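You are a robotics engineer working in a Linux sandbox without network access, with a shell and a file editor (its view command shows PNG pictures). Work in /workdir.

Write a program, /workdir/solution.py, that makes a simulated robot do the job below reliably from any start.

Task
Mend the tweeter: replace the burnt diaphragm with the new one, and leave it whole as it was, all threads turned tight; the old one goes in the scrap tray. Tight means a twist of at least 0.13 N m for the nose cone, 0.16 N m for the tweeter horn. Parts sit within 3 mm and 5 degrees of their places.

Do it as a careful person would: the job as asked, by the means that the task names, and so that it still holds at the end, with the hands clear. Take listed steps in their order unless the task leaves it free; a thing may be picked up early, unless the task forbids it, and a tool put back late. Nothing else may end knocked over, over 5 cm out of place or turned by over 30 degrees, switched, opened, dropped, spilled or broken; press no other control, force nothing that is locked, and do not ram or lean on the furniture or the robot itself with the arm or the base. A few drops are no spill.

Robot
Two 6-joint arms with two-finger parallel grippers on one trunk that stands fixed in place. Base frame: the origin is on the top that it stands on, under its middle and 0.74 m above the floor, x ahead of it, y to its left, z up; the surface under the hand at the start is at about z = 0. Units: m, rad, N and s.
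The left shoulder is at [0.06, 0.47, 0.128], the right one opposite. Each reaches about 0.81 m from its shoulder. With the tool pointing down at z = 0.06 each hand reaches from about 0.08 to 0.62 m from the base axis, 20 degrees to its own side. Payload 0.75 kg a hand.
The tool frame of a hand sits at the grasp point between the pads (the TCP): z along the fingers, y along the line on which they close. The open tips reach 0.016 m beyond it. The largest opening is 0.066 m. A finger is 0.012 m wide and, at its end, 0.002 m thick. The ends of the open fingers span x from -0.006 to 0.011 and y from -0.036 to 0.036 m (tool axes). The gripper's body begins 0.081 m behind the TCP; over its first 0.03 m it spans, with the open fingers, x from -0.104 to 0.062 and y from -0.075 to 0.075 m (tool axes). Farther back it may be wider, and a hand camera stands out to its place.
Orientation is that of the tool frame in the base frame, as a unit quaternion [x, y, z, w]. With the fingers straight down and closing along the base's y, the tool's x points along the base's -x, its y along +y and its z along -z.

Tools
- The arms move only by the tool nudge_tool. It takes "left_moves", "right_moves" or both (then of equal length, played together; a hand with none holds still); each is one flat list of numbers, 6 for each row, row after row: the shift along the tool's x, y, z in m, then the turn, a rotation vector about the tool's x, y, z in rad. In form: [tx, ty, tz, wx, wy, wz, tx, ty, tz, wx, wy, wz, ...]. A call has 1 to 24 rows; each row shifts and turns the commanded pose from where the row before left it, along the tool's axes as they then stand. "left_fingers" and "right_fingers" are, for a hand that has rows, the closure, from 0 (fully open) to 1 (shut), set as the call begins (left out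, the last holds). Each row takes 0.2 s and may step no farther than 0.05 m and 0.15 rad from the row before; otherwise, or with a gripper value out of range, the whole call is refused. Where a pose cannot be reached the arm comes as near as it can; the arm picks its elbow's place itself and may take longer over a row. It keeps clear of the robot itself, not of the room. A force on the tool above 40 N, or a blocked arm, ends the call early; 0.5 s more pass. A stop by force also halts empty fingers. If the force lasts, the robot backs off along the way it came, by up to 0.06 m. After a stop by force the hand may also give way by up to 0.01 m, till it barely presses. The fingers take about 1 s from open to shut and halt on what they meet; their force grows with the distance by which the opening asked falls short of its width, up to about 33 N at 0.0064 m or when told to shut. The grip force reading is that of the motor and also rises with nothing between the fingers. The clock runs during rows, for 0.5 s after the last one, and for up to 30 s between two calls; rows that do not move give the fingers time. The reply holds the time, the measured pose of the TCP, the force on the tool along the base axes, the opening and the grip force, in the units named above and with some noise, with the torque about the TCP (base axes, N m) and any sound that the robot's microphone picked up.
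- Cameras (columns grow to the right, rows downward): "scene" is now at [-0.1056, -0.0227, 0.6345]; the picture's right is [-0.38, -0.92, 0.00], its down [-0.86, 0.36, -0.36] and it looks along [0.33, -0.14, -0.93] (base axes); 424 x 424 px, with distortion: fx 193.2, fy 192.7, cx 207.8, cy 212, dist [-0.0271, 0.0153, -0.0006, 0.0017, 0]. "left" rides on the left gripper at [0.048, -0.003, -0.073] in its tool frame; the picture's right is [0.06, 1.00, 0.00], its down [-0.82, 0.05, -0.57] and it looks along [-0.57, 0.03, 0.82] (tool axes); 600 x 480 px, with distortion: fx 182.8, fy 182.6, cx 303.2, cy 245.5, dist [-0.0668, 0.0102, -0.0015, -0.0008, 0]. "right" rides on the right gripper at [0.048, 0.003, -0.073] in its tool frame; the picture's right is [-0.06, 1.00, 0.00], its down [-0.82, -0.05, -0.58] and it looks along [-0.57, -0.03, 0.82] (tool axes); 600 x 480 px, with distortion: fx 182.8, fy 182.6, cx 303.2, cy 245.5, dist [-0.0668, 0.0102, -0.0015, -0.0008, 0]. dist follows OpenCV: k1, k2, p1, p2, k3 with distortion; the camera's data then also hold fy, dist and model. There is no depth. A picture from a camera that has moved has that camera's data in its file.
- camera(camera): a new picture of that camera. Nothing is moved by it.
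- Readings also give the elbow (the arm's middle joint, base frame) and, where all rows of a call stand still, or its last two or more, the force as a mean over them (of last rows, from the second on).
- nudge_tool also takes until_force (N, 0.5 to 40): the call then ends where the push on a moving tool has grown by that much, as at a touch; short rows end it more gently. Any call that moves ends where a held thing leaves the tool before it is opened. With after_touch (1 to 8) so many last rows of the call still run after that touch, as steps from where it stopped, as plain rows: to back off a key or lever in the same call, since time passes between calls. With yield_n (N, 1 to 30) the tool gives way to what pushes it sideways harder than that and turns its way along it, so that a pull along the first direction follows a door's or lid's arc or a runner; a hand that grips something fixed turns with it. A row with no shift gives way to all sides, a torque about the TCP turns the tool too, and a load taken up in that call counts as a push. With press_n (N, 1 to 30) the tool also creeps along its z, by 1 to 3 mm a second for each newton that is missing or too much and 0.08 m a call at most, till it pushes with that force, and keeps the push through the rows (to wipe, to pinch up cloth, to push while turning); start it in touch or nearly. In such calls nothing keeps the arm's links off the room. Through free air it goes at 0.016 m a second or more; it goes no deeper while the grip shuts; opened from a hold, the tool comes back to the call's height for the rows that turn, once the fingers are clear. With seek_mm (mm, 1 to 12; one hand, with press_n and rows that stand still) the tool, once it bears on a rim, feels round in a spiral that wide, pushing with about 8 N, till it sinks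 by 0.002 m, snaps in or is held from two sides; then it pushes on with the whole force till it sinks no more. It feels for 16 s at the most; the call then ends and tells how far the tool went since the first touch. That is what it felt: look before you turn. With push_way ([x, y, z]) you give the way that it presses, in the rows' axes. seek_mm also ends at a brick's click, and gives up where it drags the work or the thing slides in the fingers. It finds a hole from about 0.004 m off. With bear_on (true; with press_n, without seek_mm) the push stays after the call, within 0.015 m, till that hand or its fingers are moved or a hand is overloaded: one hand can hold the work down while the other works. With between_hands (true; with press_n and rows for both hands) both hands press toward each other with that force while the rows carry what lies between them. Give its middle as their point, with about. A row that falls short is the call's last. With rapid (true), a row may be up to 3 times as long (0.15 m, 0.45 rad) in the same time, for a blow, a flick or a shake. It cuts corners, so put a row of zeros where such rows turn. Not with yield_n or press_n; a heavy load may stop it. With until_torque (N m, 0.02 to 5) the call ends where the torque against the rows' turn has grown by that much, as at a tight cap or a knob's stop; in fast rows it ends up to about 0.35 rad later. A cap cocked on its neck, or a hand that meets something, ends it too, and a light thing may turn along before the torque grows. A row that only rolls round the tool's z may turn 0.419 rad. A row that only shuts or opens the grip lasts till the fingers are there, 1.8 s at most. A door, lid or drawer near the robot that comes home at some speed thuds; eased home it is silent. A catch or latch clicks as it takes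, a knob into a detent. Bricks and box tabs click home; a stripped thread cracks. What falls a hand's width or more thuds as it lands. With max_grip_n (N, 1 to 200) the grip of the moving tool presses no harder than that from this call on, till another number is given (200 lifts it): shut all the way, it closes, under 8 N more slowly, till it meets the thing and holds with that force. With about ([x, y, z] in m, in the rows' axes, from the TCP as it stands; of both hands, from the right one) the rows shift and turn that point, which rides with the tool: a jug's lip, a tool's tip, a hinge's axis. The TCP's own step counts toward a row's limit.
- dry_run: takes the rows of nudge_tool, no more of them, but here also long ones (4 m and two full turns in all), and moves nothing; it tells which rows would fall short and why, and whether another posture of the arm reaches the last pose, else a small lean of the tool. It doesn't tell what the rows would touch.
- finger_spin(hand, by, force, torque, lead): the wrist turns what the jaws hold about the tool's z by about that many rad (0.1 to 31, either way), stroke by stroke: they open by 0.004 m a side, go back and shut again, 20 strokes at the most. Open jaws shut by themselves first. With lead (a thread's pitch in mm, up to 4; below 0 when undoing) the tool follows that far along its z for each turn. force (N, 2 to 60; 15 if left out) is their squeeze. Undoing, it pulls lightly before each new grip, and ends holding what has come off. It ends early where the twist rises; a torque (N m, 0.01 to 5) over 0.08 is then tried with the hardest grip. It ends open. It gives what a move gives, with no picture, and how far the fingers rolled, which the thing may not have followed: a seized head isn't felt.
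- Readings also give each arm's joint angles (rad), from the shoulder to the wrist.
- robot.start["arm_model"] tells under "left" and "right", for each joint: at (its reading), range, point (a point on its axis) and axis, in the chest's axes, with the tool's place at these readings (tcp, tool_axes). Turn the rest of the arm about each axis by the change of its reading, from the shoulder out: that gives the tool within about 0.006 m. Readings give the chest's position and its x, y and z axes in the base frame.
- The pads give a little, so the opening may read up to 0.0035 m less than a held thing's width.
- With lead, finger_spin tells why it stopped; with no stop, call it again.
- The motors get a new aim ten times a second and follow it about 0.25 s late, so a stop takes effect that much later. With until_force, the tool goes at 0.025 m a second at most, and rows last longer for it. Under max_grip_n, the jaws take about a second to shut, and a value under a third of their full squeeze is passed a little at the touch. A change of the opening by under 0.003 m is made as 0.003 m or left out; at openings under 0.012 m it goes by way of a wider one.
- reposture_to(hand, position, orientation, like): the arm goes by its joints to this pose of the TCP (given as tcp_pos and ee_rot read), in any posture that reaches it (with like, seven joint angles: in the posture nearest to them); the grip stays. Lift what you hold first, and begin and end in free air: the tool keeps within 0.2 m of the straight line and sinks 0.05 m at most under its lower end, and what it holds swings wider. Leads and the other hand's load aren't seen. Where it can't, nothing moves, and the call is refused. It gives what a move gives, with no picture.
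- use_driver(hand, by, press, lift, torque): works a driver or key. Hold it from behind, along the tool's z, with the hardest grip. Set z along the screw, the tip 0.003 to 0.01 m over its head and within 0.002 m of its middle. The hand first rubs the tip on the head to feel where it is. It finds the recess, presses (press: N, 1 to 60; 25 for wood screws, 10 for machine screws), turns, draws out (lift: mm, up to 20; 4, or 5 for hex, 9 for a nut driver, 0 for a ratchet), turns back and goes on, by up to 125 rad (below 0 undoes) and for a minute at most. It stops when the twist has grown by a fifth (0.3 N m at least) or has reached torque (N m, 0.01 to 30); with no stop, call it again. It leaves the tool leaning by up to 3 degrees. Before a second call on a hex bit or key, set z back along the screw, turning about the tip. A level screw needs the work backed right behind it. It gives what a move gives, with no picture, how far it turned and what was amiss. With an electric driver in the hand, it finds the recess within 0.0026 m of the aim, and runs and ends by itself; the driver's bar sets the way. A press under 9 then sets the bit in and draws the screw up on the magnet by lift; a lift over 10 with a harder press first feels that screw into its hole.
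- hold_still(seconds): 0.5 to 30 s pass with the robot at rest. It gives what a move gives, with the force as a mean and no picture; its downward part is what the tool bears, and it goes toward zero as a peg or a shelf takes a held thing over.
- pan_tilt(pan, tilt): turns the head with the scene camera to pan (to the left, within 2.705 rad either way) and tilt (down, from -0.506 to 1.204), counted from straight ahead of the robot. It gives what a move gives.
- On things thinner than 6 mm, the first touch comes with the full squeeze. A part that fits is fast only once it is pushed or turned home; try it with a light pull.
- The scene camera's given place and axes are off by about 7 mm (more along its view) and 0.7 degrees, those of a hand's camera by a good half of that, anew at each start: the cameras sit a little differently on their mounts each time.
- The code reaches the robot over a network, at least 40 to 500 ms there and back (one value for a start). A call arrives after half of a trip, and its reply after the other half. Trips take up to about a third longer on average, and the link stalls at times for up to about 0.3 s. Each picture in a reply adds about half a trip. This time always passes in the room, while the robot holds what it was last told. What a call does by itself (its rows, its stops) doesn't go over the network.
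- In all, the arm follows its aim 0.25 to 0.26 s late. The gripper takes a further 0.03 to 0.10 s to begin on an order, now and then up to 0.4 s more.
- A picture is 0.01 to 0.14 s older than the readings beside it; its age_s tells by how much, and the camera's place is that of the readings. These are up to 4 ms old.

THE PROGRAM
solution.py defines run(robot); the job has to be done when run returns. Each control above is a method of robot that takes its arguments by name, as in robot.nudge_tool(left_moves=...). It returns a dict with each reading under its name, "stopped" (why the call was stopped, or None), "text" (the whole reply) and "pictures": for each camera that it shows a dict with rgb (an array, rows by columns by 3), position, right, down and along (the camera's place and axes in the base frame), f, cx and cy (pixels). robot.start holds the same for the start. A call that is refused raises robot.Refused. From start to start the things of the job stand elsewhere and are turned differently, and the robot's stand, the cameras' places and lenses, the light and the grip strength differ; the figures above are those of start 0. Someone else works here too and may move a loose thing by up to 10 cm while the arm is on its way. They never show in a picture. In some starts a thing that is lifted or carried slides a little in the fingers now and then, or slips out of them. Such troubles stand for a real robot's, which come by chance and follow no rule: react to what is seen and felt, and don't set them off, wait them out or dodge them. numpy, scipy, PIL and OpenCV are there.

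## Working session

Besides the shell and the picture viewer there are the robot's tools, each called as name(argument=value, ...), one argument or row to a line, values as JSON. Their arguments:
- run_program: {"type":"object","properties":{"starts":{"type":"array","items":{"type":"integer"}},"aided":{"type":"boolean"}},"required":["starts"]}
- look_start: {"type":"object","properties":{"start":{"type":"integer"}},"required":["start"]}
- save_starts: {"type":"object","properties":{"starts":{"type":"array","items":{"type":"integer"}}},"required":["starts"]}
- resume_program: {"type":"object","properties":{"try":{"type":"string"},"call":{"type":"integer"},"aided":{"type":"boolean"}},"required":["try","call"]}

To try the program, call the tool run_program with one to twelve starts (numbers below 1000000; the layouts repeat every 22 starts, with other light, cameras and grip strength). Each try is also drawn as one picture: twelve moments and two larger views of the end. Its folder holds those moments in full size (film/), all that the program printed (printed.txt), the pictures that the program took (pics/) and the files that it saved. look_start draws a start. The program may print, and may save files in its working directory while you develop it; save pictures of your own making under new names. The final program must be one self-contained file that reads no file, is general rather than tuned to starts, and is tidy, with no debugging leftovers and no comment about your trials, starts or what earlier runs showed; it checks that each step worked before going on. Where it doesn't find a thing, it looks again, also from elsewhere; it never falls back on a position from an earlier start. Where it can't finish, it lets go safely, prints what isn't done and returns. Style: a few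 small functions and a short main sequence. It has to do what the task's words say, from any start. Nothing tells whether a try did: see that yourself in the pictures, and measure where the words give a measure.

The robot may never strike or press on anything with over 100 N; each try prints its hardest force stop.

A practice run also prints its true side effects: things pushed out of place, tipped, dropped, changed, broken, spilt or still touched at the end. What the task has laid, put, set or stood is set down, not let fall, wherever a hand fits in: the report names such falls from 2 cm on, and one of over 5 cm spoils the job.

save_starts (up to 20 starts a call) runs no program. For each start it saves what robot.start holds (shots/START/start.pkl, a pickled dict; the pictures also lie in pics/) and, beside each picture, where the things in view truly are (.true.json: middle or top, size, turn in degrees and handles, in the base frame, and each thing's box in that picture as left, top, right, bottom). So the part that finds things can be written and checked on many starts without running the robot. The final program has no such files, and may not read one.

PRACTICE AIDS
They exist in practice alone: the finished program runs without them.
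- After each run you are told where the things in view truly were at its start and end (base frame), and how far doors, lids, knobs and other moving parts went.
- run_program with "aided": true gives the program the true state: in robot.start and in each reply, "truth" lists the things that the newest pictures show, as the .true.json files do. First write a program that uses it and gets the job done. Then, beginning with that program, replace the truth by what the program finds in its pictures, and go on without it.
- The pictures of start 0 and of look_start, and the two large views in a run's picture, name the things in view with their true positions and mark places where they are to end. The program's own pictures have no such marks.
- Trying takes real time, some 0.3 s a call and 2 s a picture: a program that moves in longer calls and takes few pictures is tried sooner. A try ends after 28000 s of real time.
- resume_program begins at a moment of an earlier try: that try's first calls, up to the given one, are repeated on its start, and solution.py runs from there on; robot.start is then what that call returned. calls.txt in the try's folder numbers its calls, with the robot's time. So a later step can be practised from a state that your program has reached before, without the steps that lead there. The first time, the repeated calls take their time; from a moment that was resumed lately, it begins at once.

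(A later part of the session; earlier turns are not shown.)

View /workdir/pics/m.png

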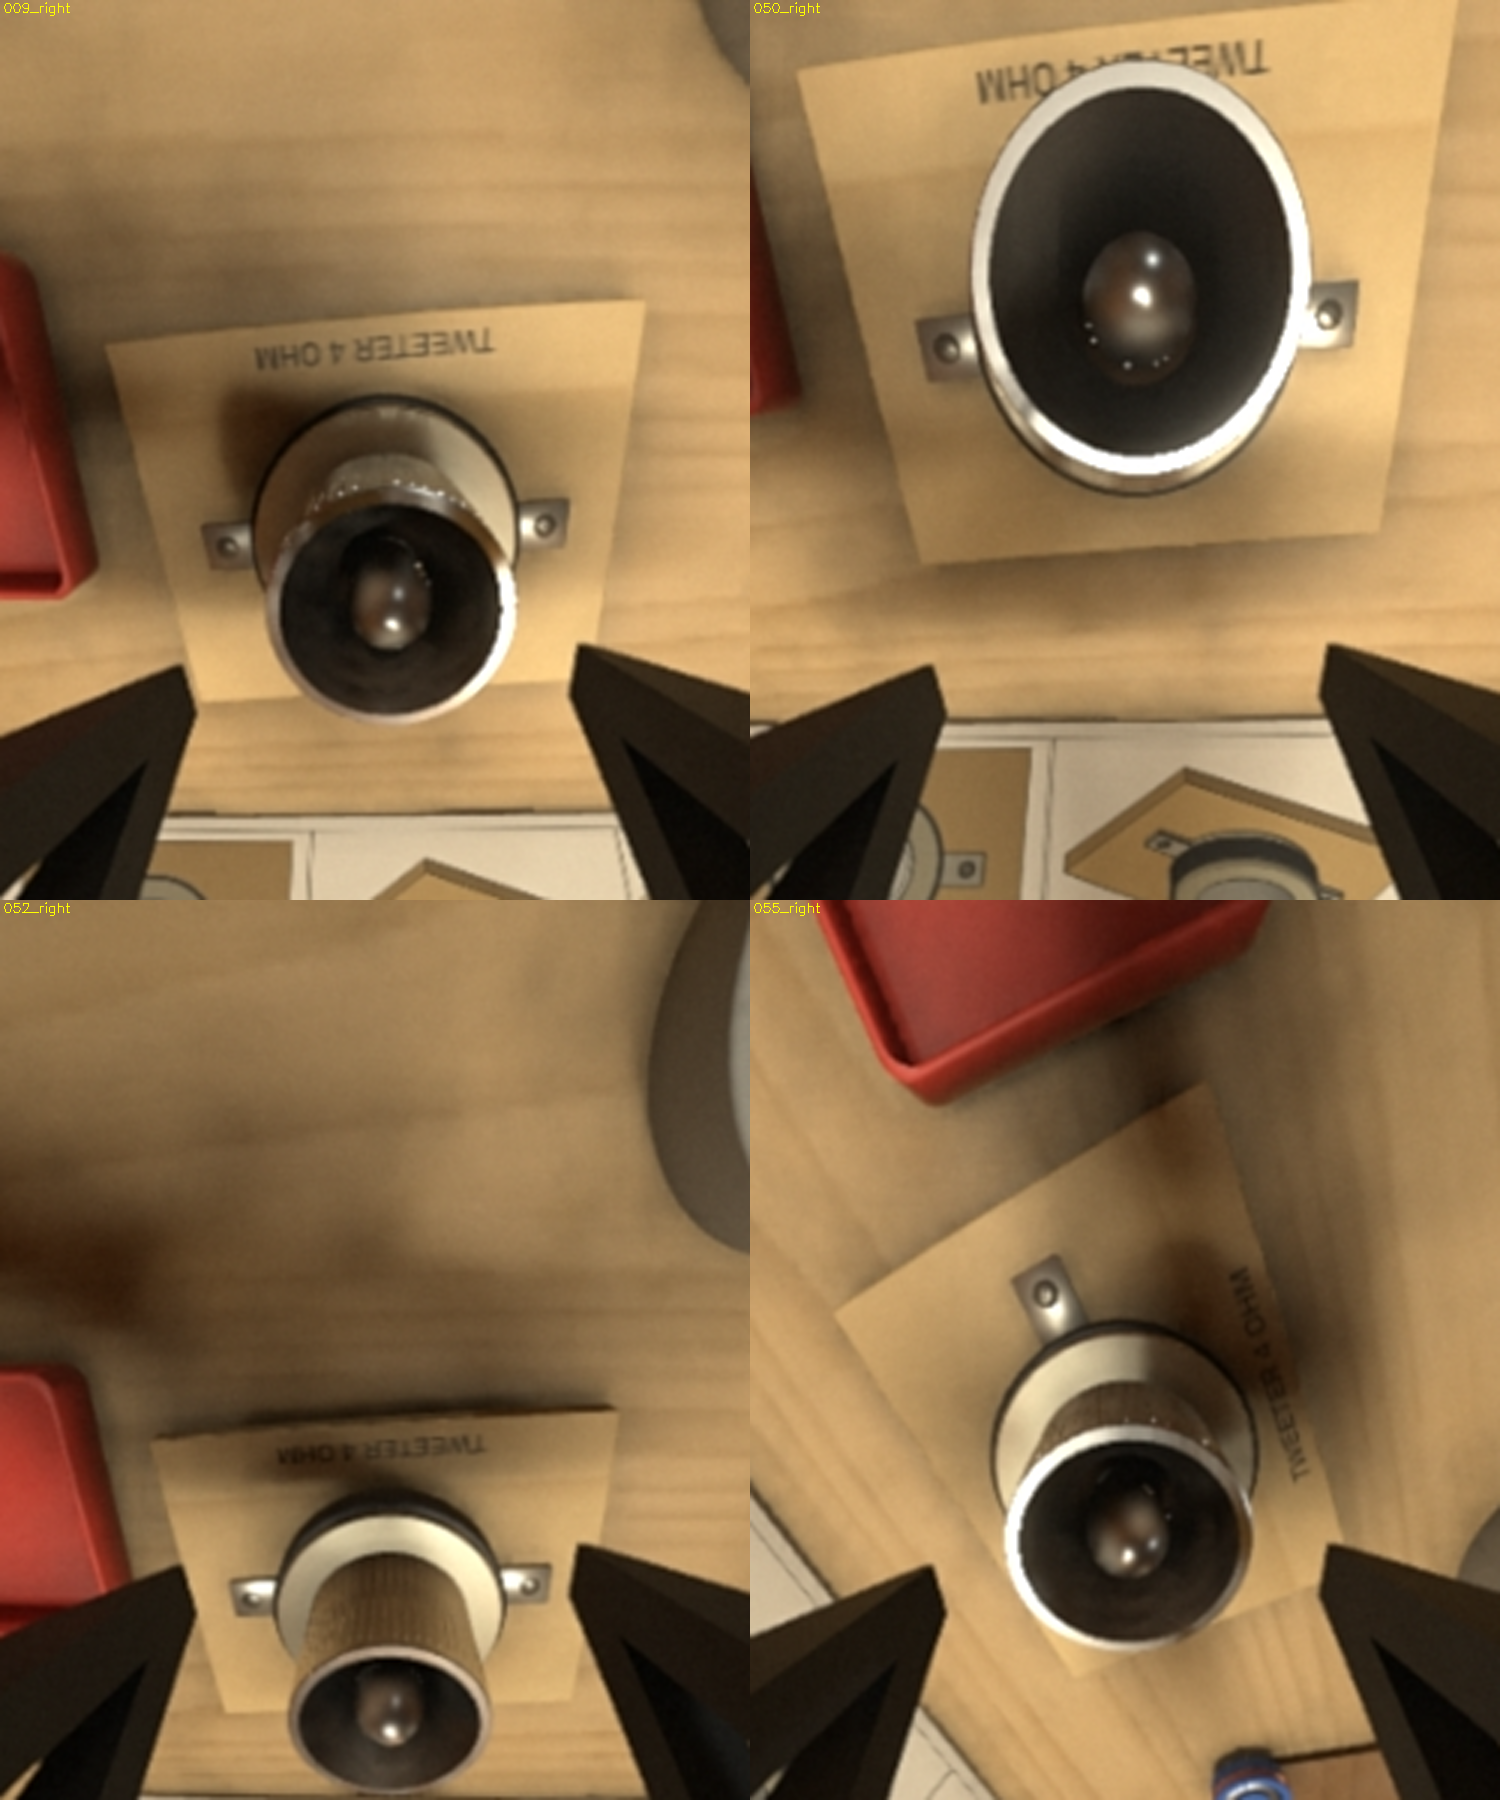

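```bash
cd /workdir; cat > dev/lib0.py <<'EOF'
import numpy as np, pickle, time
from scipy.spatial.transform import Rotation as Rot
D = Rot.from_quat([0,1,0,0])
def yawD(a): return Rot.from_rotvec([0,0,a])*D
class Arm:
    def __init__(s, robot, h):
        s.robot, s.h = robot, h
        s.r = robot.start
        s.cp = np.array(s.r[h+'_tcp_pos']); s.cR = Rot.from_quat(s.r[h+'_ee_rot'])
        s.log = []; s.shots = []
    def note(s, tag, r):
        s.r = r; h = s.h
        s.log.append((tag, s.cp.copy(), s.cR.as_quat(), {k:v for k,v in r.items() if k!='pictures'}))
        e = (np.array(r[h+'_tcp_pos'])-s.cp)*1000
        print(tag, 't', r['t'], r[h+'_tcp_pos'], 'e', np.round(e,1), np.round(np.degrees((Rot.from_quat(r[h+'_ee_rot'])*s.cR.inv()).as_rotvec()),1), 'F', r[h+'_contact_force'], r[h+'_wrist_torque'], 'w', r[h+'_gripper_width'], r[h+'_gripper_force'], r['stopped'])
        return r
    def path(s, poses, tag='path', fingers=None, **kw):
        rows = []
        for p, R in poses:
            rows += list(s.cR.inv().apply(p-s.cp)) + list((s.cR.inv()*R).as_rotvec())
            s.cp, s.cR = np.array(p, float), R
        kw[s.h+'_moves'] = [float(v) for v in rows]
        if fingers is not None: kw[s.h+'_fingers'] = fingers
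        return s.note(tag, s.robot.nudge_tool(**kw))
    def go(s, p, R=None, step=0.03, hold=0, **kw):
        R = s.cR if R is None else R
        p = np.array(p, float)
        rv = (s.cR.inv()*R).as_rotvec()
        n = int(max(1, np.ceil(np.linalg.norm(p-s.cp)/step), np.ceil(np.linalg.norm(rv)/0.14)))
        poses = [(s.cp+(p-s.cp)*i/n, s.cR*Rot.from_rotvec(rv*i/n)) for i in range(1,n+1)] + [(p,R)]*hold
        for i in range(0,len(poses),24): r = s.path(poses[i:i+24], 'go', **kw)
        return r
    def shot(s, tag=''):
        r = s.robot.camera(camera=s.h)
        s.shots.append(dict(tag=tag, pic=r['pictures'][s.h], truth=r.get('truth'), read={k:v for k,v in s.r.items() if k!='pictures'}))
        return s.shots[-1]
    def save(s):
        pickle.dump(dict(log=s.log, shots=s.shots, start=s.robot.start), open(f'data_{s.h}.pkl','wb'))
EOF
cat dev/lib0.py > solution.py; cat >> solution.py <<'EOF'
def run(robot):
    t0=time.time()
    T={t['name']:t for t in robot.start['truth']}
    c=np.array(T['tweeter magnet']['centre'])*[1,1,0]
    L,A=Arm(robot,'left'),Arm(robot,'right')
    L.go([0.25,0.33,0.24],D)
    A.go(c+[0,0,0.22],D,hold=2); A.shot()
    A.go(c+[0,0,0.15],D,hold=2); A.shot()
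    for f in (0.35,0.7,1.0):
        A.go(A.cp,fingers=f,hold=5); A.shot('f')
    A.go(A.cp,fingers=0,hold=5)
    for a in (0.8,1.6,0,-0.8,-1.6,-2.4,0):
        A.go(c+[0,0,0.15],yawD(a),hold=2); A.shot()
    for d in ([0.05,0,0.13],[-0.04,0,0.13],[0,0.06,0.13],[0,-0.06,0.13],[0,-0.13,0.10],[0,0,0.13]):
        A.go(c+d,D,hold=2); A.shot()
    for rv in ([0.12,0,0],[-0.12,0,0],[0,0.12,0],[0,-0.12,0]):
        A.go(c+[0,0,0.14],Rot.from_rotvec(rv)*D,hold=2); A.shot()
    print('dither')
    p0=c+[0,0,0.14]
    for d in ([0.01,0,0],[-0.01,0,0],[0,0.01,0],[0,-0.01,0],[0,0,0.01],[0,0,-0.01]):
        A.go(p0+d,D); A.go(p0,D,hold=2)
        poses=[]
        for k in range(14):
            a=0.006*(1-k/14); ph=k*2*np.pi/4
            poses.append((p0+a*np.array([np.cos(ph),np.sin(ph),0.7*np.cos(ph+2.3)]),D))
        A.path(poses+[(p0,D)],'dith')
    A.save()
    print('real',time.time()-t0)
EOF
```

```text
(no output)
```

run_program(
  starts=[0,1,5],
  aided=true,
)

```text
start 0: the program ran to its end; ended at 109 s after 64 calls; force stops 0; side effects: none; picture: runs/005_start0/film.png
truly, at the start (base frame, m): tweeter magnet middle [0.16, -0.122, 0.037], turned -87.0 degrees; new diaphragm middle [0.166, 0.067, 0.016], turned 160.0 degrees; nose cone middle [0.16, -0.122, 0.082], turned -87.0 degrees; tweeter horn middle [0.16, -0.122, 0.067], turned -87.0 degrees; burnt diaphragm middle [0.16, -0.122, 0.047], turned -87.0 degrees; scrap top [0.123, -0.292, 0.004], turned -93.0 degrees; tweeter leaflet middle [0.395, -0.11, 0.133], turned -91.0 degrees; scrap tray middle [0.123, -0.292, 0.014], turned -93.0 degrees; peg board middle [0.108, 0.173, 0.008], turned -102.0 degrees
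truly, at the end (base frame, m): tweeter magnet middle [0.16, -0.122, 0.037], turned -87.0 degrees; new diaphragm middle [0.166, 0.067, 0.016], turned 160.0 degrees; nose cone middle [0.16, -0.122, 0.082], turned -87.0 degrees; tweeter horn middle [0.16, -0.122, 0.067], turned -87.0 degrees; burnt diaphragm middle [0.16, -0.122, 0.047], turned -87.0 degrees; scrap top [0.123, -0.292, 0.004], turned -93.0 degrees; scrap tray middle [0.123, -0.292, 0.014], turned -93.0 degrees; tweeter leaflet middle [0.395, -0.11, 0.133], turned -91.0 degrees; blue t-shirt middle [0.367, 0.428, 0.044], its own corners (two of the hem, then the upper outer ends) [[0.359, 0.522, 0.003], [0.386, 0.418, 0.002], [0.239, 0.509, 0.012], [0.427, 0.497, 0.001]], the middle of its top edge [0.336, 0.318, 0.005], 12% lying open; peg board middle [0.108, 0.173, 0.008], turned -102.0 degrees
0.08, -0.07] w 0.066 0.1 None
go t 68.9 [0.1635, -0.1219, 0.1354] e [ 3.5  0.1 -4.6] [-0.8  0.3 36.3] F [1.3, 5.2, -0.2] [-0.05, 0.04, 0.11] w 0.066 0.1 None
dither
go t 70.5 [0.1689, -0.1192, 0.1372] e [-1.1  2.8 -2.8] [-0.6 -0.2 36.1] F [-2.0, -5.2, -2.2] [0.07, -0.02, -0.06] w 0.066 0.0 None
go t 72.0 [0.1643, -0.121, 0.1347] e [ 4.3  1.  -5.3] [-0.9  0.2 36.1] F [2.8, 7.1, 0.5] [0.03, 0.01, 0.11] w 0.066 0.1 None
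dith t 75.9 [0.1616, -0.1236, 0.1361] e [ 1.6 -1.6 -3.9] [-0.9  0.1 36.1] F [-0.1, -0.2, -2.0] [0.12, -0.04, -0.01] w 0.066 0.1 None
go t 77.0 [0.157, -0.1277, 0.1356] e [ 7.  -5.7 -4.4] [-1.   0.2 36.3] F [1.8, 6.6, 0.2] [-0.04, 0.06, 0.09] w 0.066 0.0 None
go t 78.5 [0.1601, -0.1247, 0.1376] e [ 0.1 -2.7 -2.4] [-0.7  0.  36. ] F [-2.3, -5.2, -2.2] [0.09, -0.01, -0.09] w 0.066 0.1 None
dith t 82.4 [0.1622, -0.1223, 0.1356] e [ 2.2 -0.3 -4.4] [-0.9  0.1 36. ] F [0.6, 2.4, -0.8] [0.0, 0.02, -0.01] w 0.066 0.1 None
go t 83.5 [0.1586, -0.1175, 0.1376] e [-1.4 -5.5 -2.4] [-0.7  0.  36.3] F [-0.6, -7.2, -2.2] [0.11, -0.02, 0.08] w 0.066 0.0 None
go t 85.0 [0.1628, -0.12, 0.1363] e [ 2.8  2.  -3.7] [-0.9  0.1 36. ] F [1.5, 5.9, 0.9] [-0.07, 0.05, -0.13] w 0.066 0.0 None
dith t 88.9 [0.1618, -0.1228, 0.1358] e [ 1.8 -0.8 -4.2] [-0.9  0.1 36. ] F [0.1, -0.3, -1.0] [0.08, 0.0, 0.0] w 0.066 0.1 None
go t 90.0 [0.1677, -0.1283, 0.136] e [ 7.7  3.7 -4. ] [-1.   0.2 35.9] F [1.0, 6.7, 1.7] [-0.09, 0.05, -0.12] w 0.066 0.0 None
go t 91.5 [0.1631, -0.1257, 0.1373] e [ 3.1 -3.7 -2.7] [-0.8  0.  36.1] F [-0.7, -6.4, -0.4] [0.03, 0.01, 0.04] w 0.066 0.0 None
dith t 95.4 [0.1627, -0.1239, 0.1364] e [ 2.7 -1.9 -3.6] [-0.9  0.1 36. ] F [0.2, -2.2, -0.9] [0.03, 0.0, 0.02] w 0.066 0.0 None
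go t 96.5 [0.1623, -0.1252, 0.1408] e [ 2.3 -3.2 -9.2] [-1.5  0.6 36. ] F [-0.3, -0.1, -3.7] [0.1, -0.03, 0.04] w 0.066 0.1 None
go t 98.0 [0.1633, -0.1216, 0.139] e [ 3.3  0.4 -1. ] [-0.5 -0.1 36. ] F [1.3, 2.9, 2.3] [-0.05, 0.02, -0.04] w 0.066 0.1 None
dith t 101.9 [0.1627, -0.1238, 0.1366] e [ 2.7 -1.8 -3.4] [-0.9  0.  36. ] F [2.1, 1.7, -0.3] [0.03, 0.0, 0.01] w 0.066 0.0 None
go t 103.0 [0.1633, -0.1217, 0.1325] e [3.3 0.3 2.5] [-0.2 -0.3 36. ] F [0.1, 1.7, 2.4] [-0.09, 0.06, 0.02] w 0.066 0.0 None
go t 104.5 [0.1621, -0.1255, 0.134] e [ 2.1 -3.5 -6. ] [-1.2  0.2 36. ] F [-0.3, -3.5, -3.4] [0.1, 0.0, 0.0] w 0.066 0.2 None
dith t 108.4 [0.1627, -0.1231, 0.1361] e [ 2.7 -1.1 -3.9] [-0.7  0.  36. ] F [0.6, 2.2, 0.6] [-0.02, 0.03, -0.05] w 0.066 0.1 None
real 139.04743838310242

start 1: the program ran to its end; ended at 95 s after 64 calls; force stops 0; side effects: none; picture: runs/005_start1/film.png
truly, at the start (base frame, m): tweeter magnet middle [0.163, -0.052, 0.037], turned -88.0 degrees; new diaphragm middle [0.089, 0.118, 0.016], turned 59.0 degrees; brass bush middle [0.163, -0.052, 0.06], turned -88.0 degrees; nose cone middle [0.163, -0.052, 0.082], turned -88.0 degrees; tweeter horn middle [0.163, -0.052, 0.067], turned -88.0 degrees; burnt diaphragm middle [0.163, -0.052, 0.047], turned -88.0 degrees; scrap top [0.18, -0.279, 0.004], turned -121.0 degrees; tweeter leaflet middle [0.393, -0.022, 0.133], turned -83.0 degrees; peg board middle [0.171, 0.165, 0.008], turned -94.0 degrees; scrap tray middle [0.18, -0.279, 0.014], turned -121.0 degrees; blue t-shirt middle [0.367, 0.428, 0.044], its own corners (two of the hem, then the upper outer ends) [[0.359, 0.522, 0.003], [0.386, 0.418, 0.002], [0.239, 0.509, 0.012], [0.427, 0.497, 0.001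]], the middle of its top edge [0.336, 0.318, 0.005], 12% lying open
truly, at the end (base frame, m): tweeter magnet middle [0.163, -0.052, 0.037], turned -88.0 degrees; new diaphragm middle [0.089, 0.118, 0.016], turned 59.0 degrees; brass bush middle [0.163, -0.052, 0.06], turned -88.0 degrees; nose cone middle [0.163, -0.052, 0.082], turned -88.0 degrees; tweeter horn middle [0.163, -0.052, 0.067], turned -88.0 degrees; burnt diaphragm middle [0.163, -0.052, 0.047], turned -88.0 degrees; scrap top [0.18, -0.279, 0.004], turned -121.0 degrees; tweeter leaflet middle [0.393, -0.022, 0.133], turned -83.0 degrees; blue t-shirt middle [0.367, 0.428, 0.044], its own corners (two of the hem, then the upper outer ends) [[0.359, 0.522, 0.003], [0.386, 0.418, 0.002], [0.239, 0.509, 0.012], [0.427, 0.497, 0.001]], the middle of its top edge [0.336, 0.318, 0.005], 12% lying open; scrap tray middle [0.18, -0.279, 0.014], turned -121.0 degrees; peg board middle [0.171, 0.165, 0.008], turned -94.0 degrees
0.066 0.0 None
go t 59.2 [0.1675, -0.0532, 0.1305] e [ 4.5 -1.2 -9.5] [-1.5  0.1 38.6] F [2.2, 7.1, 0.6] [-0.11, 0.06, 0.03] w 0.066 0.1 None
dither
go t 60.5 [0.1721, -0.0494, 0.1352] e [-0.9  2.6 -4.8] [-1.1 -0.5 38.2] F [-1.0, -5.9, -1.0] [0.05, -0.01, -0.05] w 0.066 0.1 None
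go t 61.8 [0.168, -0.053, 0.1303] e [ 5.  -1.  -9.7] [-1.5  0.1 38.3] F [2.6, 7.4, -0.8] [-0.08, -0.04, 0.06] w 0.066 0.1 None
dith t 65.5 [0.1667, -0.0546, 0.1333] e [ 3.7 -2.6 -6.7] [-1.3  0.  38.3] F [0.4, -2.0, -1.8] [0.05, -0.05, -0.04] w 0.066 0.0 None
go t 66.4 [0.1613, -0.0601, 0.1319] e [ 8.3 -8.1 -8.1] [-1.5  0.1 38.4] F [2.0, 6.6, -0.1] [-0.1, 0.01, 0.12] w 0.066 0.0 None
go t 67.7 [0.1634, -0.0562, 0.1359] e [ 0.4 -4.2 -4.1] [-1.1 -0.2 38.4] F [-2.9, -6.1, -2.1] [0.05, -0.06, -0.1] w 0.066 0.0 None
dith t 71.4 [0.1659, -0.0543, 0.133] e [ 2.9 -2.3 -7. ] [-1.3  0.1 38.3] F [0.2, 0.1, -1.0] [0.01, 0.0, 0.0] w 0.066 0.1 None
go t 72.3 [0.1606, -0.0491, 0.1357] e [-2.4 -7.1 -4.3] [-1.1 -0.1 38.4] F [-0.8, -6.8, -2.1] [0.04, -0.08, 0.08] w 0.066 0.0 None
go t 73.6 [0.163, -0.0518, 0.1327] e [ 0.   0.2 -7.3] [-1.4  0.  38.4] F [0.9, 6.2, 0.3] [-0.07, -0.04, -0.06] w 0.066 0.1 None
dith t 77.2 [0.1657, -0.0544, 0.134] e [ 2.7 -2.4 -6. ] [-1.2 -0.1 38.3] F [-0.9, -2.3, -2.0] [0.03, -0.05, -0.01] w 0.066 0.1 None
go t 78.1 [0.1699, -0.0595, 0.13] e [  6.9   2.5 -10. ] [-1.5  0.2 38.3] F [1.6, 7.8, 0.4] [-0.08, -0.02, -0.05] w 0.066 0.1 None
go t 79.5 [0.168, -0.0566, 0.1345] e [ 5.  -4.6 -5.5] [-1.2 -0.1 38.3] F [-1.5, -6.3, -2.2] [0.02, -0.02, 0.07] w 0.066 0.0 None
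dith t 83.2 [0.1663, -0.0541, 0.1339] e [ 3.3 -2.1 -6.1] [-1.2 -0.1 38.3] F [0.5, -0.1, -0.3] [-0.1, -0.03, 0.01] w 0.066 0.1 None
go t 84.1 [0.1661, -0.0554, 0.1383] e [  3.1  -3.4 -11.7] [-1.8  0.4 38.3] F [-0.2, -1.5, -2.5] [0.09, -0.03, 0.02] w 0.066 0.0 None
go t 85.5 [0.1667, -0.0526, 0.1357] e [ 3.7 -0.6 -4.3] [-0.8 -0.4 38.3] F [0.5, 3.8, 2.0] [-0.11, 0.01, 0.0] w 0.066 0.1 None
dith t 89.2 [0.1654, -0.0542, 0.1331] e [ 2.4 -2.2 -6.9] [-1.3  0.  38.4] F [-0.6, 0.4, -0.1] [-0.06, 0.04, -0.01] w 0.066 0.1 None
go t 90.1 [0.1657, -0.0522, 0.1291] e [ 2.7 -0.2 -0.9] [-0.6 -0.5 38.4] F [0.0, 0.9, 2.9] [-0.08, 0.0, 0.04] w 0.066 0.0 None
go t 91.4 [0.1651, -0.0553, 0.131] e [ 2.1 -3.3 -9. ] [-1.5  0.1 38.4] F [-0.8, -3.9, -1.8] [0.05, 0.02, 0.01] w 0.066 0.1 None
dith t 95.1 [0.1662, -0.0538, 0.1335] e [ 3.2 -1.8 -6.5] [-1.2  0.  38.4] F [0.3, 2.6, 0.3] [-0.11, 0.01, 0.01] w 0.066 0.0 None
real 123.60625433921814

start 5: the program ran to its end; ended at 92 s after 64 calls; force stops 0; side effects: none; picture: runs/005_start5/film.png
truly, at the start (base frame, m): tweeter magnet middle [0.203, 0.024, 0.037], turned -83.0 degrees; new diaphragm middle [0.145, 0.167, 0.016], turned -131.0 degrees; nose cone middle [0.203, 0.024, 0.082], turned -83.0 degrees; tweeter horn middle [0.203, 0.024, 0.067], turned -83.0 degrees; burnt diaphragm middle [0.203, 0.024, 0.047], turned -83.0 degrees; scrap top [0.201, -0.264, 0.004], turned -74.0 degrees; tweeter leaflet middle [0.394, 0.043, 0.133], turned -89.0 degrees; scrap tray middle [0.201, -0.264, 0.014], turned -74.0 degrees; peg board middle [0.147, 0.253, 0.008], turned -74.0 degrees; blue t-shirt middle [0.368, 0.528, 0.044], its own corners (two of the hem, then the upper outer ends) [[0.36, 0.622, 0.003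], [0.386, 0.518, 0.002], [0.239, 0.609, 0.012], [0.427, 0.597, 0.001]], the middle of its top edge [0.336, 0.418, 0.005], 12% lying open
truly, at the end (base frame, m): tweeter magnet middle [0.203, 0.024, 0.037], turned -83.0 degrees; new diaphragm middle [0.145, 0.167, 0.016], turned -131.0 degrees; nose cone middle [0.203, 0.024, 0.082], turned -83.0 degrees; tweeter horn middle [0.203, 0.024, 0.067], turned -83.0 degrees; burnt diaphragm middle [0.203, 0.024, 0.047], turned -83.0 degrees; scrap top [0.201, -0.264, 0.004], turned -74.0 degrees; tweeter leaflet middle [0.394, 0.043, 0.133], turned -89.0 degrees; peg board middle [0.147, 0.253, 0.008], turned -74.0 degrees; blue t-shirt middle [0.368, 0.528, 0.044], its own corners (two of the hem, then the upper outer ends) [[0.36, 0.622, 0.003], [0.386, 0.518, 0.002], [0.239, 0.609, 0.012], [0.427, 0.597, 0.001]], the middle of its top edge [0.336, 0.418, 0.005], 12% lying open; scrap tray middle [0.201, -0.264, 0.014], turned -74.0 degrees
, -0.11, -0.1] w 0.066 0.1 None
go t 56.1 [0.2058, 0.0246, 0.1309] e [ 2.8  0.6 -9.1] [-1.1  0.5 36.2] F [2.4, 10.8, 1.2] [-0.06, 0.05, 0.09] w 0.066 0.0 None
dither
go t 57.2 [0.2102, 0.0275, 0.1387] e [-2.8  3.5 -1.3] [-0.8 -0.8 36.1] F [-3.9, -10.6, -2.5] [0.02, -0.03, -0.1] w 0.066 0.0 None
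go t 58.5 [0.2078, 0.0233, 0.1302] e [ 4.8 -0.7 -9.8] [-1.3 -0.1 36. ] F [4.1, 12.3, 0.7] [-0.04, -0.01, 0.06] w 0.066 0.1 None
dith t 62.2 [0.2044, 0.0235, 0.1344] e [ 1.4 -0.5 -5.6] [-0.9 -0.3 36.1] F [0.7, 0.5, -0.7] [0.06, -0.07, 0.01] w 0.066 0.0 None
go t 63.0 [0.1998, 0.0182, 0.1301] e [ 6.8 -5.8 -9.9] [-1.3 -0.1 36.1] F [3.9, 11.3, 1.1] [-0.1, 0.0, 0.05] w 0.066 0.0 None
go t 64.3 [0.2007, 0.0223, 0.1393] e [-2.3 -1.7 -0.7] [-0.7 -0.6 36.1] F [-3.7, -9.8, -2.6] [0.03, -0.08, -0.06] w 0.066 0.0 None
dith t 67.9 [0.2042, 0.0236, 0.1356] e [ 1.2 -0.4 -4.4] [-0.8 -0.2 36.1] F [-1.0, -2.4, -1.8] [0.06, -0.08, 0.01] w 0.066 0.1 None
go t 68.8 [0.2007, 0.0287, 0.1391] e [-2.3 -5.3 -0.9] [-0.7 -0.5 36.1] F [-2.6, -10.4, -2.3] [0.01, -0.05, 0.08] w 0.066 0.0 None
go t 70.1 [0.2016, 0.0251, 0.13] e [ -1.4   1.1 -10. ] [-1.3 -0.1 36.1] F [2.1, 10.4, 1.4] [-0.06, -0.03, -0.09] w 0.066 0.0 None
dith t 73.8 [0.2043, 0.0235, 0.1357] e [ 1.3 -0.5 -4.3] [-0.8 -0.3 36.1] F [1.4, 2.2, 0.9] [-0.07, -0.01, 0.0] w 0.066 0.1 None
go t 74.6 [0.2082, 0.0183, 0.131] e [ 5.2  4.3 -9. ] [-1.3 -0.1 36.1] F [2.1, 12.1, 1.7] [-0.05, -0.01, -0.1] w 0.066 0.0 None
go t 76.0 [0.2072, 0.0211, 0.138] e [ 4.2 -2.9 -2. ] [-0.7 -0.5 36. ] F [-2.2, -9.6, -2.7] [0.04, -0.06, 0.09] w 0.066 0.1 None
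dith t 79.6 [0.2044, 0.0243, 0.1352] e [ 1.4  0.3 -4.8] [-0.8 -0.3 36.1] F [2.1, 6.7, 1.0] [-0.07, 0.0, -0.01] w 0.066 0.1 None
go t 80.7 [0.2039, 0.0225, 0.1427] e [ 0.9 -1.5 -7.3] [-1.3 -0.1 36.1] F [-1.2, -4.4, -3.2] [0.04, -0.04, 0.0] w 0.066 0.0 None
go t 82.0 [0.2044, 0.0245, 0.1359] e [ 1.4  0.5 -4.1] [-0.7 -0.5 36.1] F [1.3, 7.4, 1.9] [-0.07, 0.02, -0.01] w 0.066 0.0 None
dith t 85.7 [0.2041, 0.024, 0.1344] e [ 1.1  0.  -5.6] [-0.8 -0.2 36.1] F [0.1, -0.6, -0.4] [-0.01, 0.0, 0.02] w 0.066 0.0 None
go t 86.5 [0.2047, 0.0252, 0.1284] e [ 1.7  1.2 -1.6] [-0.6 -0.5 36.1] F [2.5, 5.5, 2.3] [-0.09, 0.02, 0.0] w 0.066 0.1 None
go t 87.8 [0.2036, 0.0225, 0.1325] e [ 0.6 -1.5 -7.5] [-1.3 -0.1 36.1] F [-0.2, -2.2, -2.5] [0.04, -0.01, 0.0] w 0.066 0.0 None
dith t 91.5 [0.204, 0.0236, 0.1358] e [ 1.  -0.4 -4.2] [-0.9 -0.3 36.1] F [0.3, 1.3, -0.5] [-0.06, -0.02, -0.01] w 0.066 0.0 None
real 121.30651783943176
```

```bash
ls /workdir/runs /workdir/runs/*/ | head -60
```

```text
/workdir/runs:
002_start1
004_start0
005_start0
005_start1
005_start5

/workdir/runs/002_start1/:
pics

/workdir/runs/004_start0/:
calls.txt
film
film.png
pics
printed.txt
solution.py

/workdir/runs/005_start0/:
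calls.txt
data_right.pkl
film
film.png
pics
printed.txt
solution.py

/workdir/runs/005_start1/:
calls.txt
data_right.pkl
film
film.png
pics
printed.txt
solution.py

/workdir/runs/005_start5/:
calls.txt
data_right.pkl
film
film.png
pics
printed.txt
solution.py
```

```bash
cd /workdir; cat > dev/vis0.py <<'EOF'
import numpy as np, cv2, pickle
from scipy.spatial.transform import Rotation as Rot
from scipy.optimize import least_squares
def pose(R,p):
    T=np.eye(4); T[:3,:3]=R; T[:3,3]=p; return T
def inv(T):
    return pose(T[:3,:3].T,-T[:3,:3].T@T[:3,3])
def twist(x):
    return pose(Rot.from_rotvec(x[3:6]).as_matrix(),x[:3])
def apply(T,P): return P@T[:3,:3].T+T[:3,3]
def campose(pic):
    R=np.array([pic['right'],pic['down'],pic['along']],float).T
    return pose(Rot.from_matrix(R).as_matrix(),pic['position'])
def proj(pic,P):
    z=np.maximum(P[...,2],1e-3); x,y=P[...,0]/z,P[...,1]/z
    k1,k2,p1,p2,k3=pic['dist']; r=np.minimum(x*x+y*y,9); s=1+k1*r+k2*r*r+k3*r**3
    return np.stack([pic['f']*(x*s+2*p1*x*y+p2*(r+2*x*x))+pic['cx'],pic['fy']*(y*s+p1*(r+2*y*y)+2*p2*x*y)+pic['cy']],-1)
def circle(r,z,n=48,a0=0,a1=2*np.pi):
    a=np.linspace(a0,a1,n,endpoint=False); return np.c_[r*np.cos(a),r*np.sin(a),np.full(n,z)]
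def rect(a,b,z,n=12):
    c=np.array([[a,b,z],[-a,b,z],[-a,-b,z],[a,-b,z],[a,b,z]]); t=(np.arange(n)+.5)/n
    return np.vstack([c[i]+t[:,None]*(c[i+1]-c[i]) for i in range(4)])
def toolpose(r,h): return pose(Rot.from_quat(r[h+'_ee_rot']).as_matrix(),r[h+'_tcp_pos'])
def draw(pic,pts,sc=2,col=(0,255,0),im=None,rad=1):
    if im is None: im=cv2.resize(np.ascontiguousarray(pic['rgb'][...,::-1]),None,fx=sc,fy=sc,interpolation=cv2.INTER_CUBIC)
    for u in pts:
        if np.all(np.abs(u)<3000): cv2.circle(im,tuple(int(round(v*16)) for v in (u+.5)*sc-.5),rad*16,col,-1,cv2.LINE_AA,4)
    return im
def mont(ims,cols,out='/workdir/pics/m.png'):
    ims=list(ims)
    while len(ims)%cols: ims.append(ims[0]*0)
    cv2.imwrite(out,np.vstack([np.hstack(ims[i:i+cols]) for i in range(0,len(ims),cols)]))
EOF
cat > dev/t1.py <<'EOF'
from vis0 import *
ims=[]
for s in (0,1,5):
    d=pickle.load(open(f'/workdir/runs/005_start{s}/data_right.pkl','rb'))
    T={t['name']:t for t in d['start']['truth']}['tweeter magnet']
    W=pose(Rot.from_euler('z',T['yaw'],degrees=True).as_matrix(),np.array(T['centre'])*[1,1,0])
    if s==0: print(d['shots'][1]['truth'][:3], d['shots'][1]['pic']['position'])
    for k in (1,4,6,13):
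        sh=d['shots'][k]; pic=sh['pic']; C=campose(pic)
        M=np.vstack([rect(.08,.0625,.012),circle(.045,.03),circle(.025,.094)])
        ims.append(draw(pic,proj(pic,apply(inv(C)@W,M)),1.5)[0:480,220:680])
        if k==1: print(np.round(inv(toolpose(sh['read'],'right'))@C,4))
mont(ims,4)
EOF
cd dev; python3 t1.py
```

```text
[{'name': 'tweeter magnet', 'centre': [0.16, -0.122, 0.037], 'size': [0.16, 0.125, 0.074], 'yaw': -87.0, 'tilt': 0, 'foot_top_z': [0.0, 0.074]}, {'name': 'new diaphragm', 'centre': [0.166, 0.067, 0.016], 'size': [0.04, 0.04, 0.015], 'yaw': 160.0, 'tilt': 0, 'foot_top_z': [0.008, 0.023]}, {'name': 'nose cone', 'centre': [0.16, -0.122, 0.082], 'size': [0.02, 0.02, 0.032], 'yaw': -87.0, 'tilt': 0, 'foot_top_z': [0.066, 0.098]}] [ 0.1127 -0.1205  0.2239]
[[-6.080e-02 -8.171e-01 -5.732e-01  4.740e-02]
 [ 9.982e-01 -4.990e-02 -3.460e-02  3.000e-03]
 [-3.000e-04 -5.743e-01  8.187e-01 -7.240e-02]
 [ 0.000e+00  0.000e+00  0.000e+00  1.000e+00]]
[[-6.030e-02 -8.166e-01 -5.741e-01  4.730e-02]
 [ 9.982e-01 -4.960e-02 -3.420e-02  2.900e-03]
 [-5.000e-04 -5.751e-01  8.181e-01 -7.230e-02]
 [ 0.000e+00  0.000e+00  0.000e+00  1.000e+00]]
[[-5.940e-02 -8.168e-01 -5.739e-01  4.950e-02]
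 [ 9.982e-01 -4.860e-02 -3.400e-02  2.500e-03]
 [-1.000e-04 -5.749e-01  8.182e-01 -7.110e-02]
 [ 0.000e+00  0.000e+00  0.000e+00  1.000e+00]]
```

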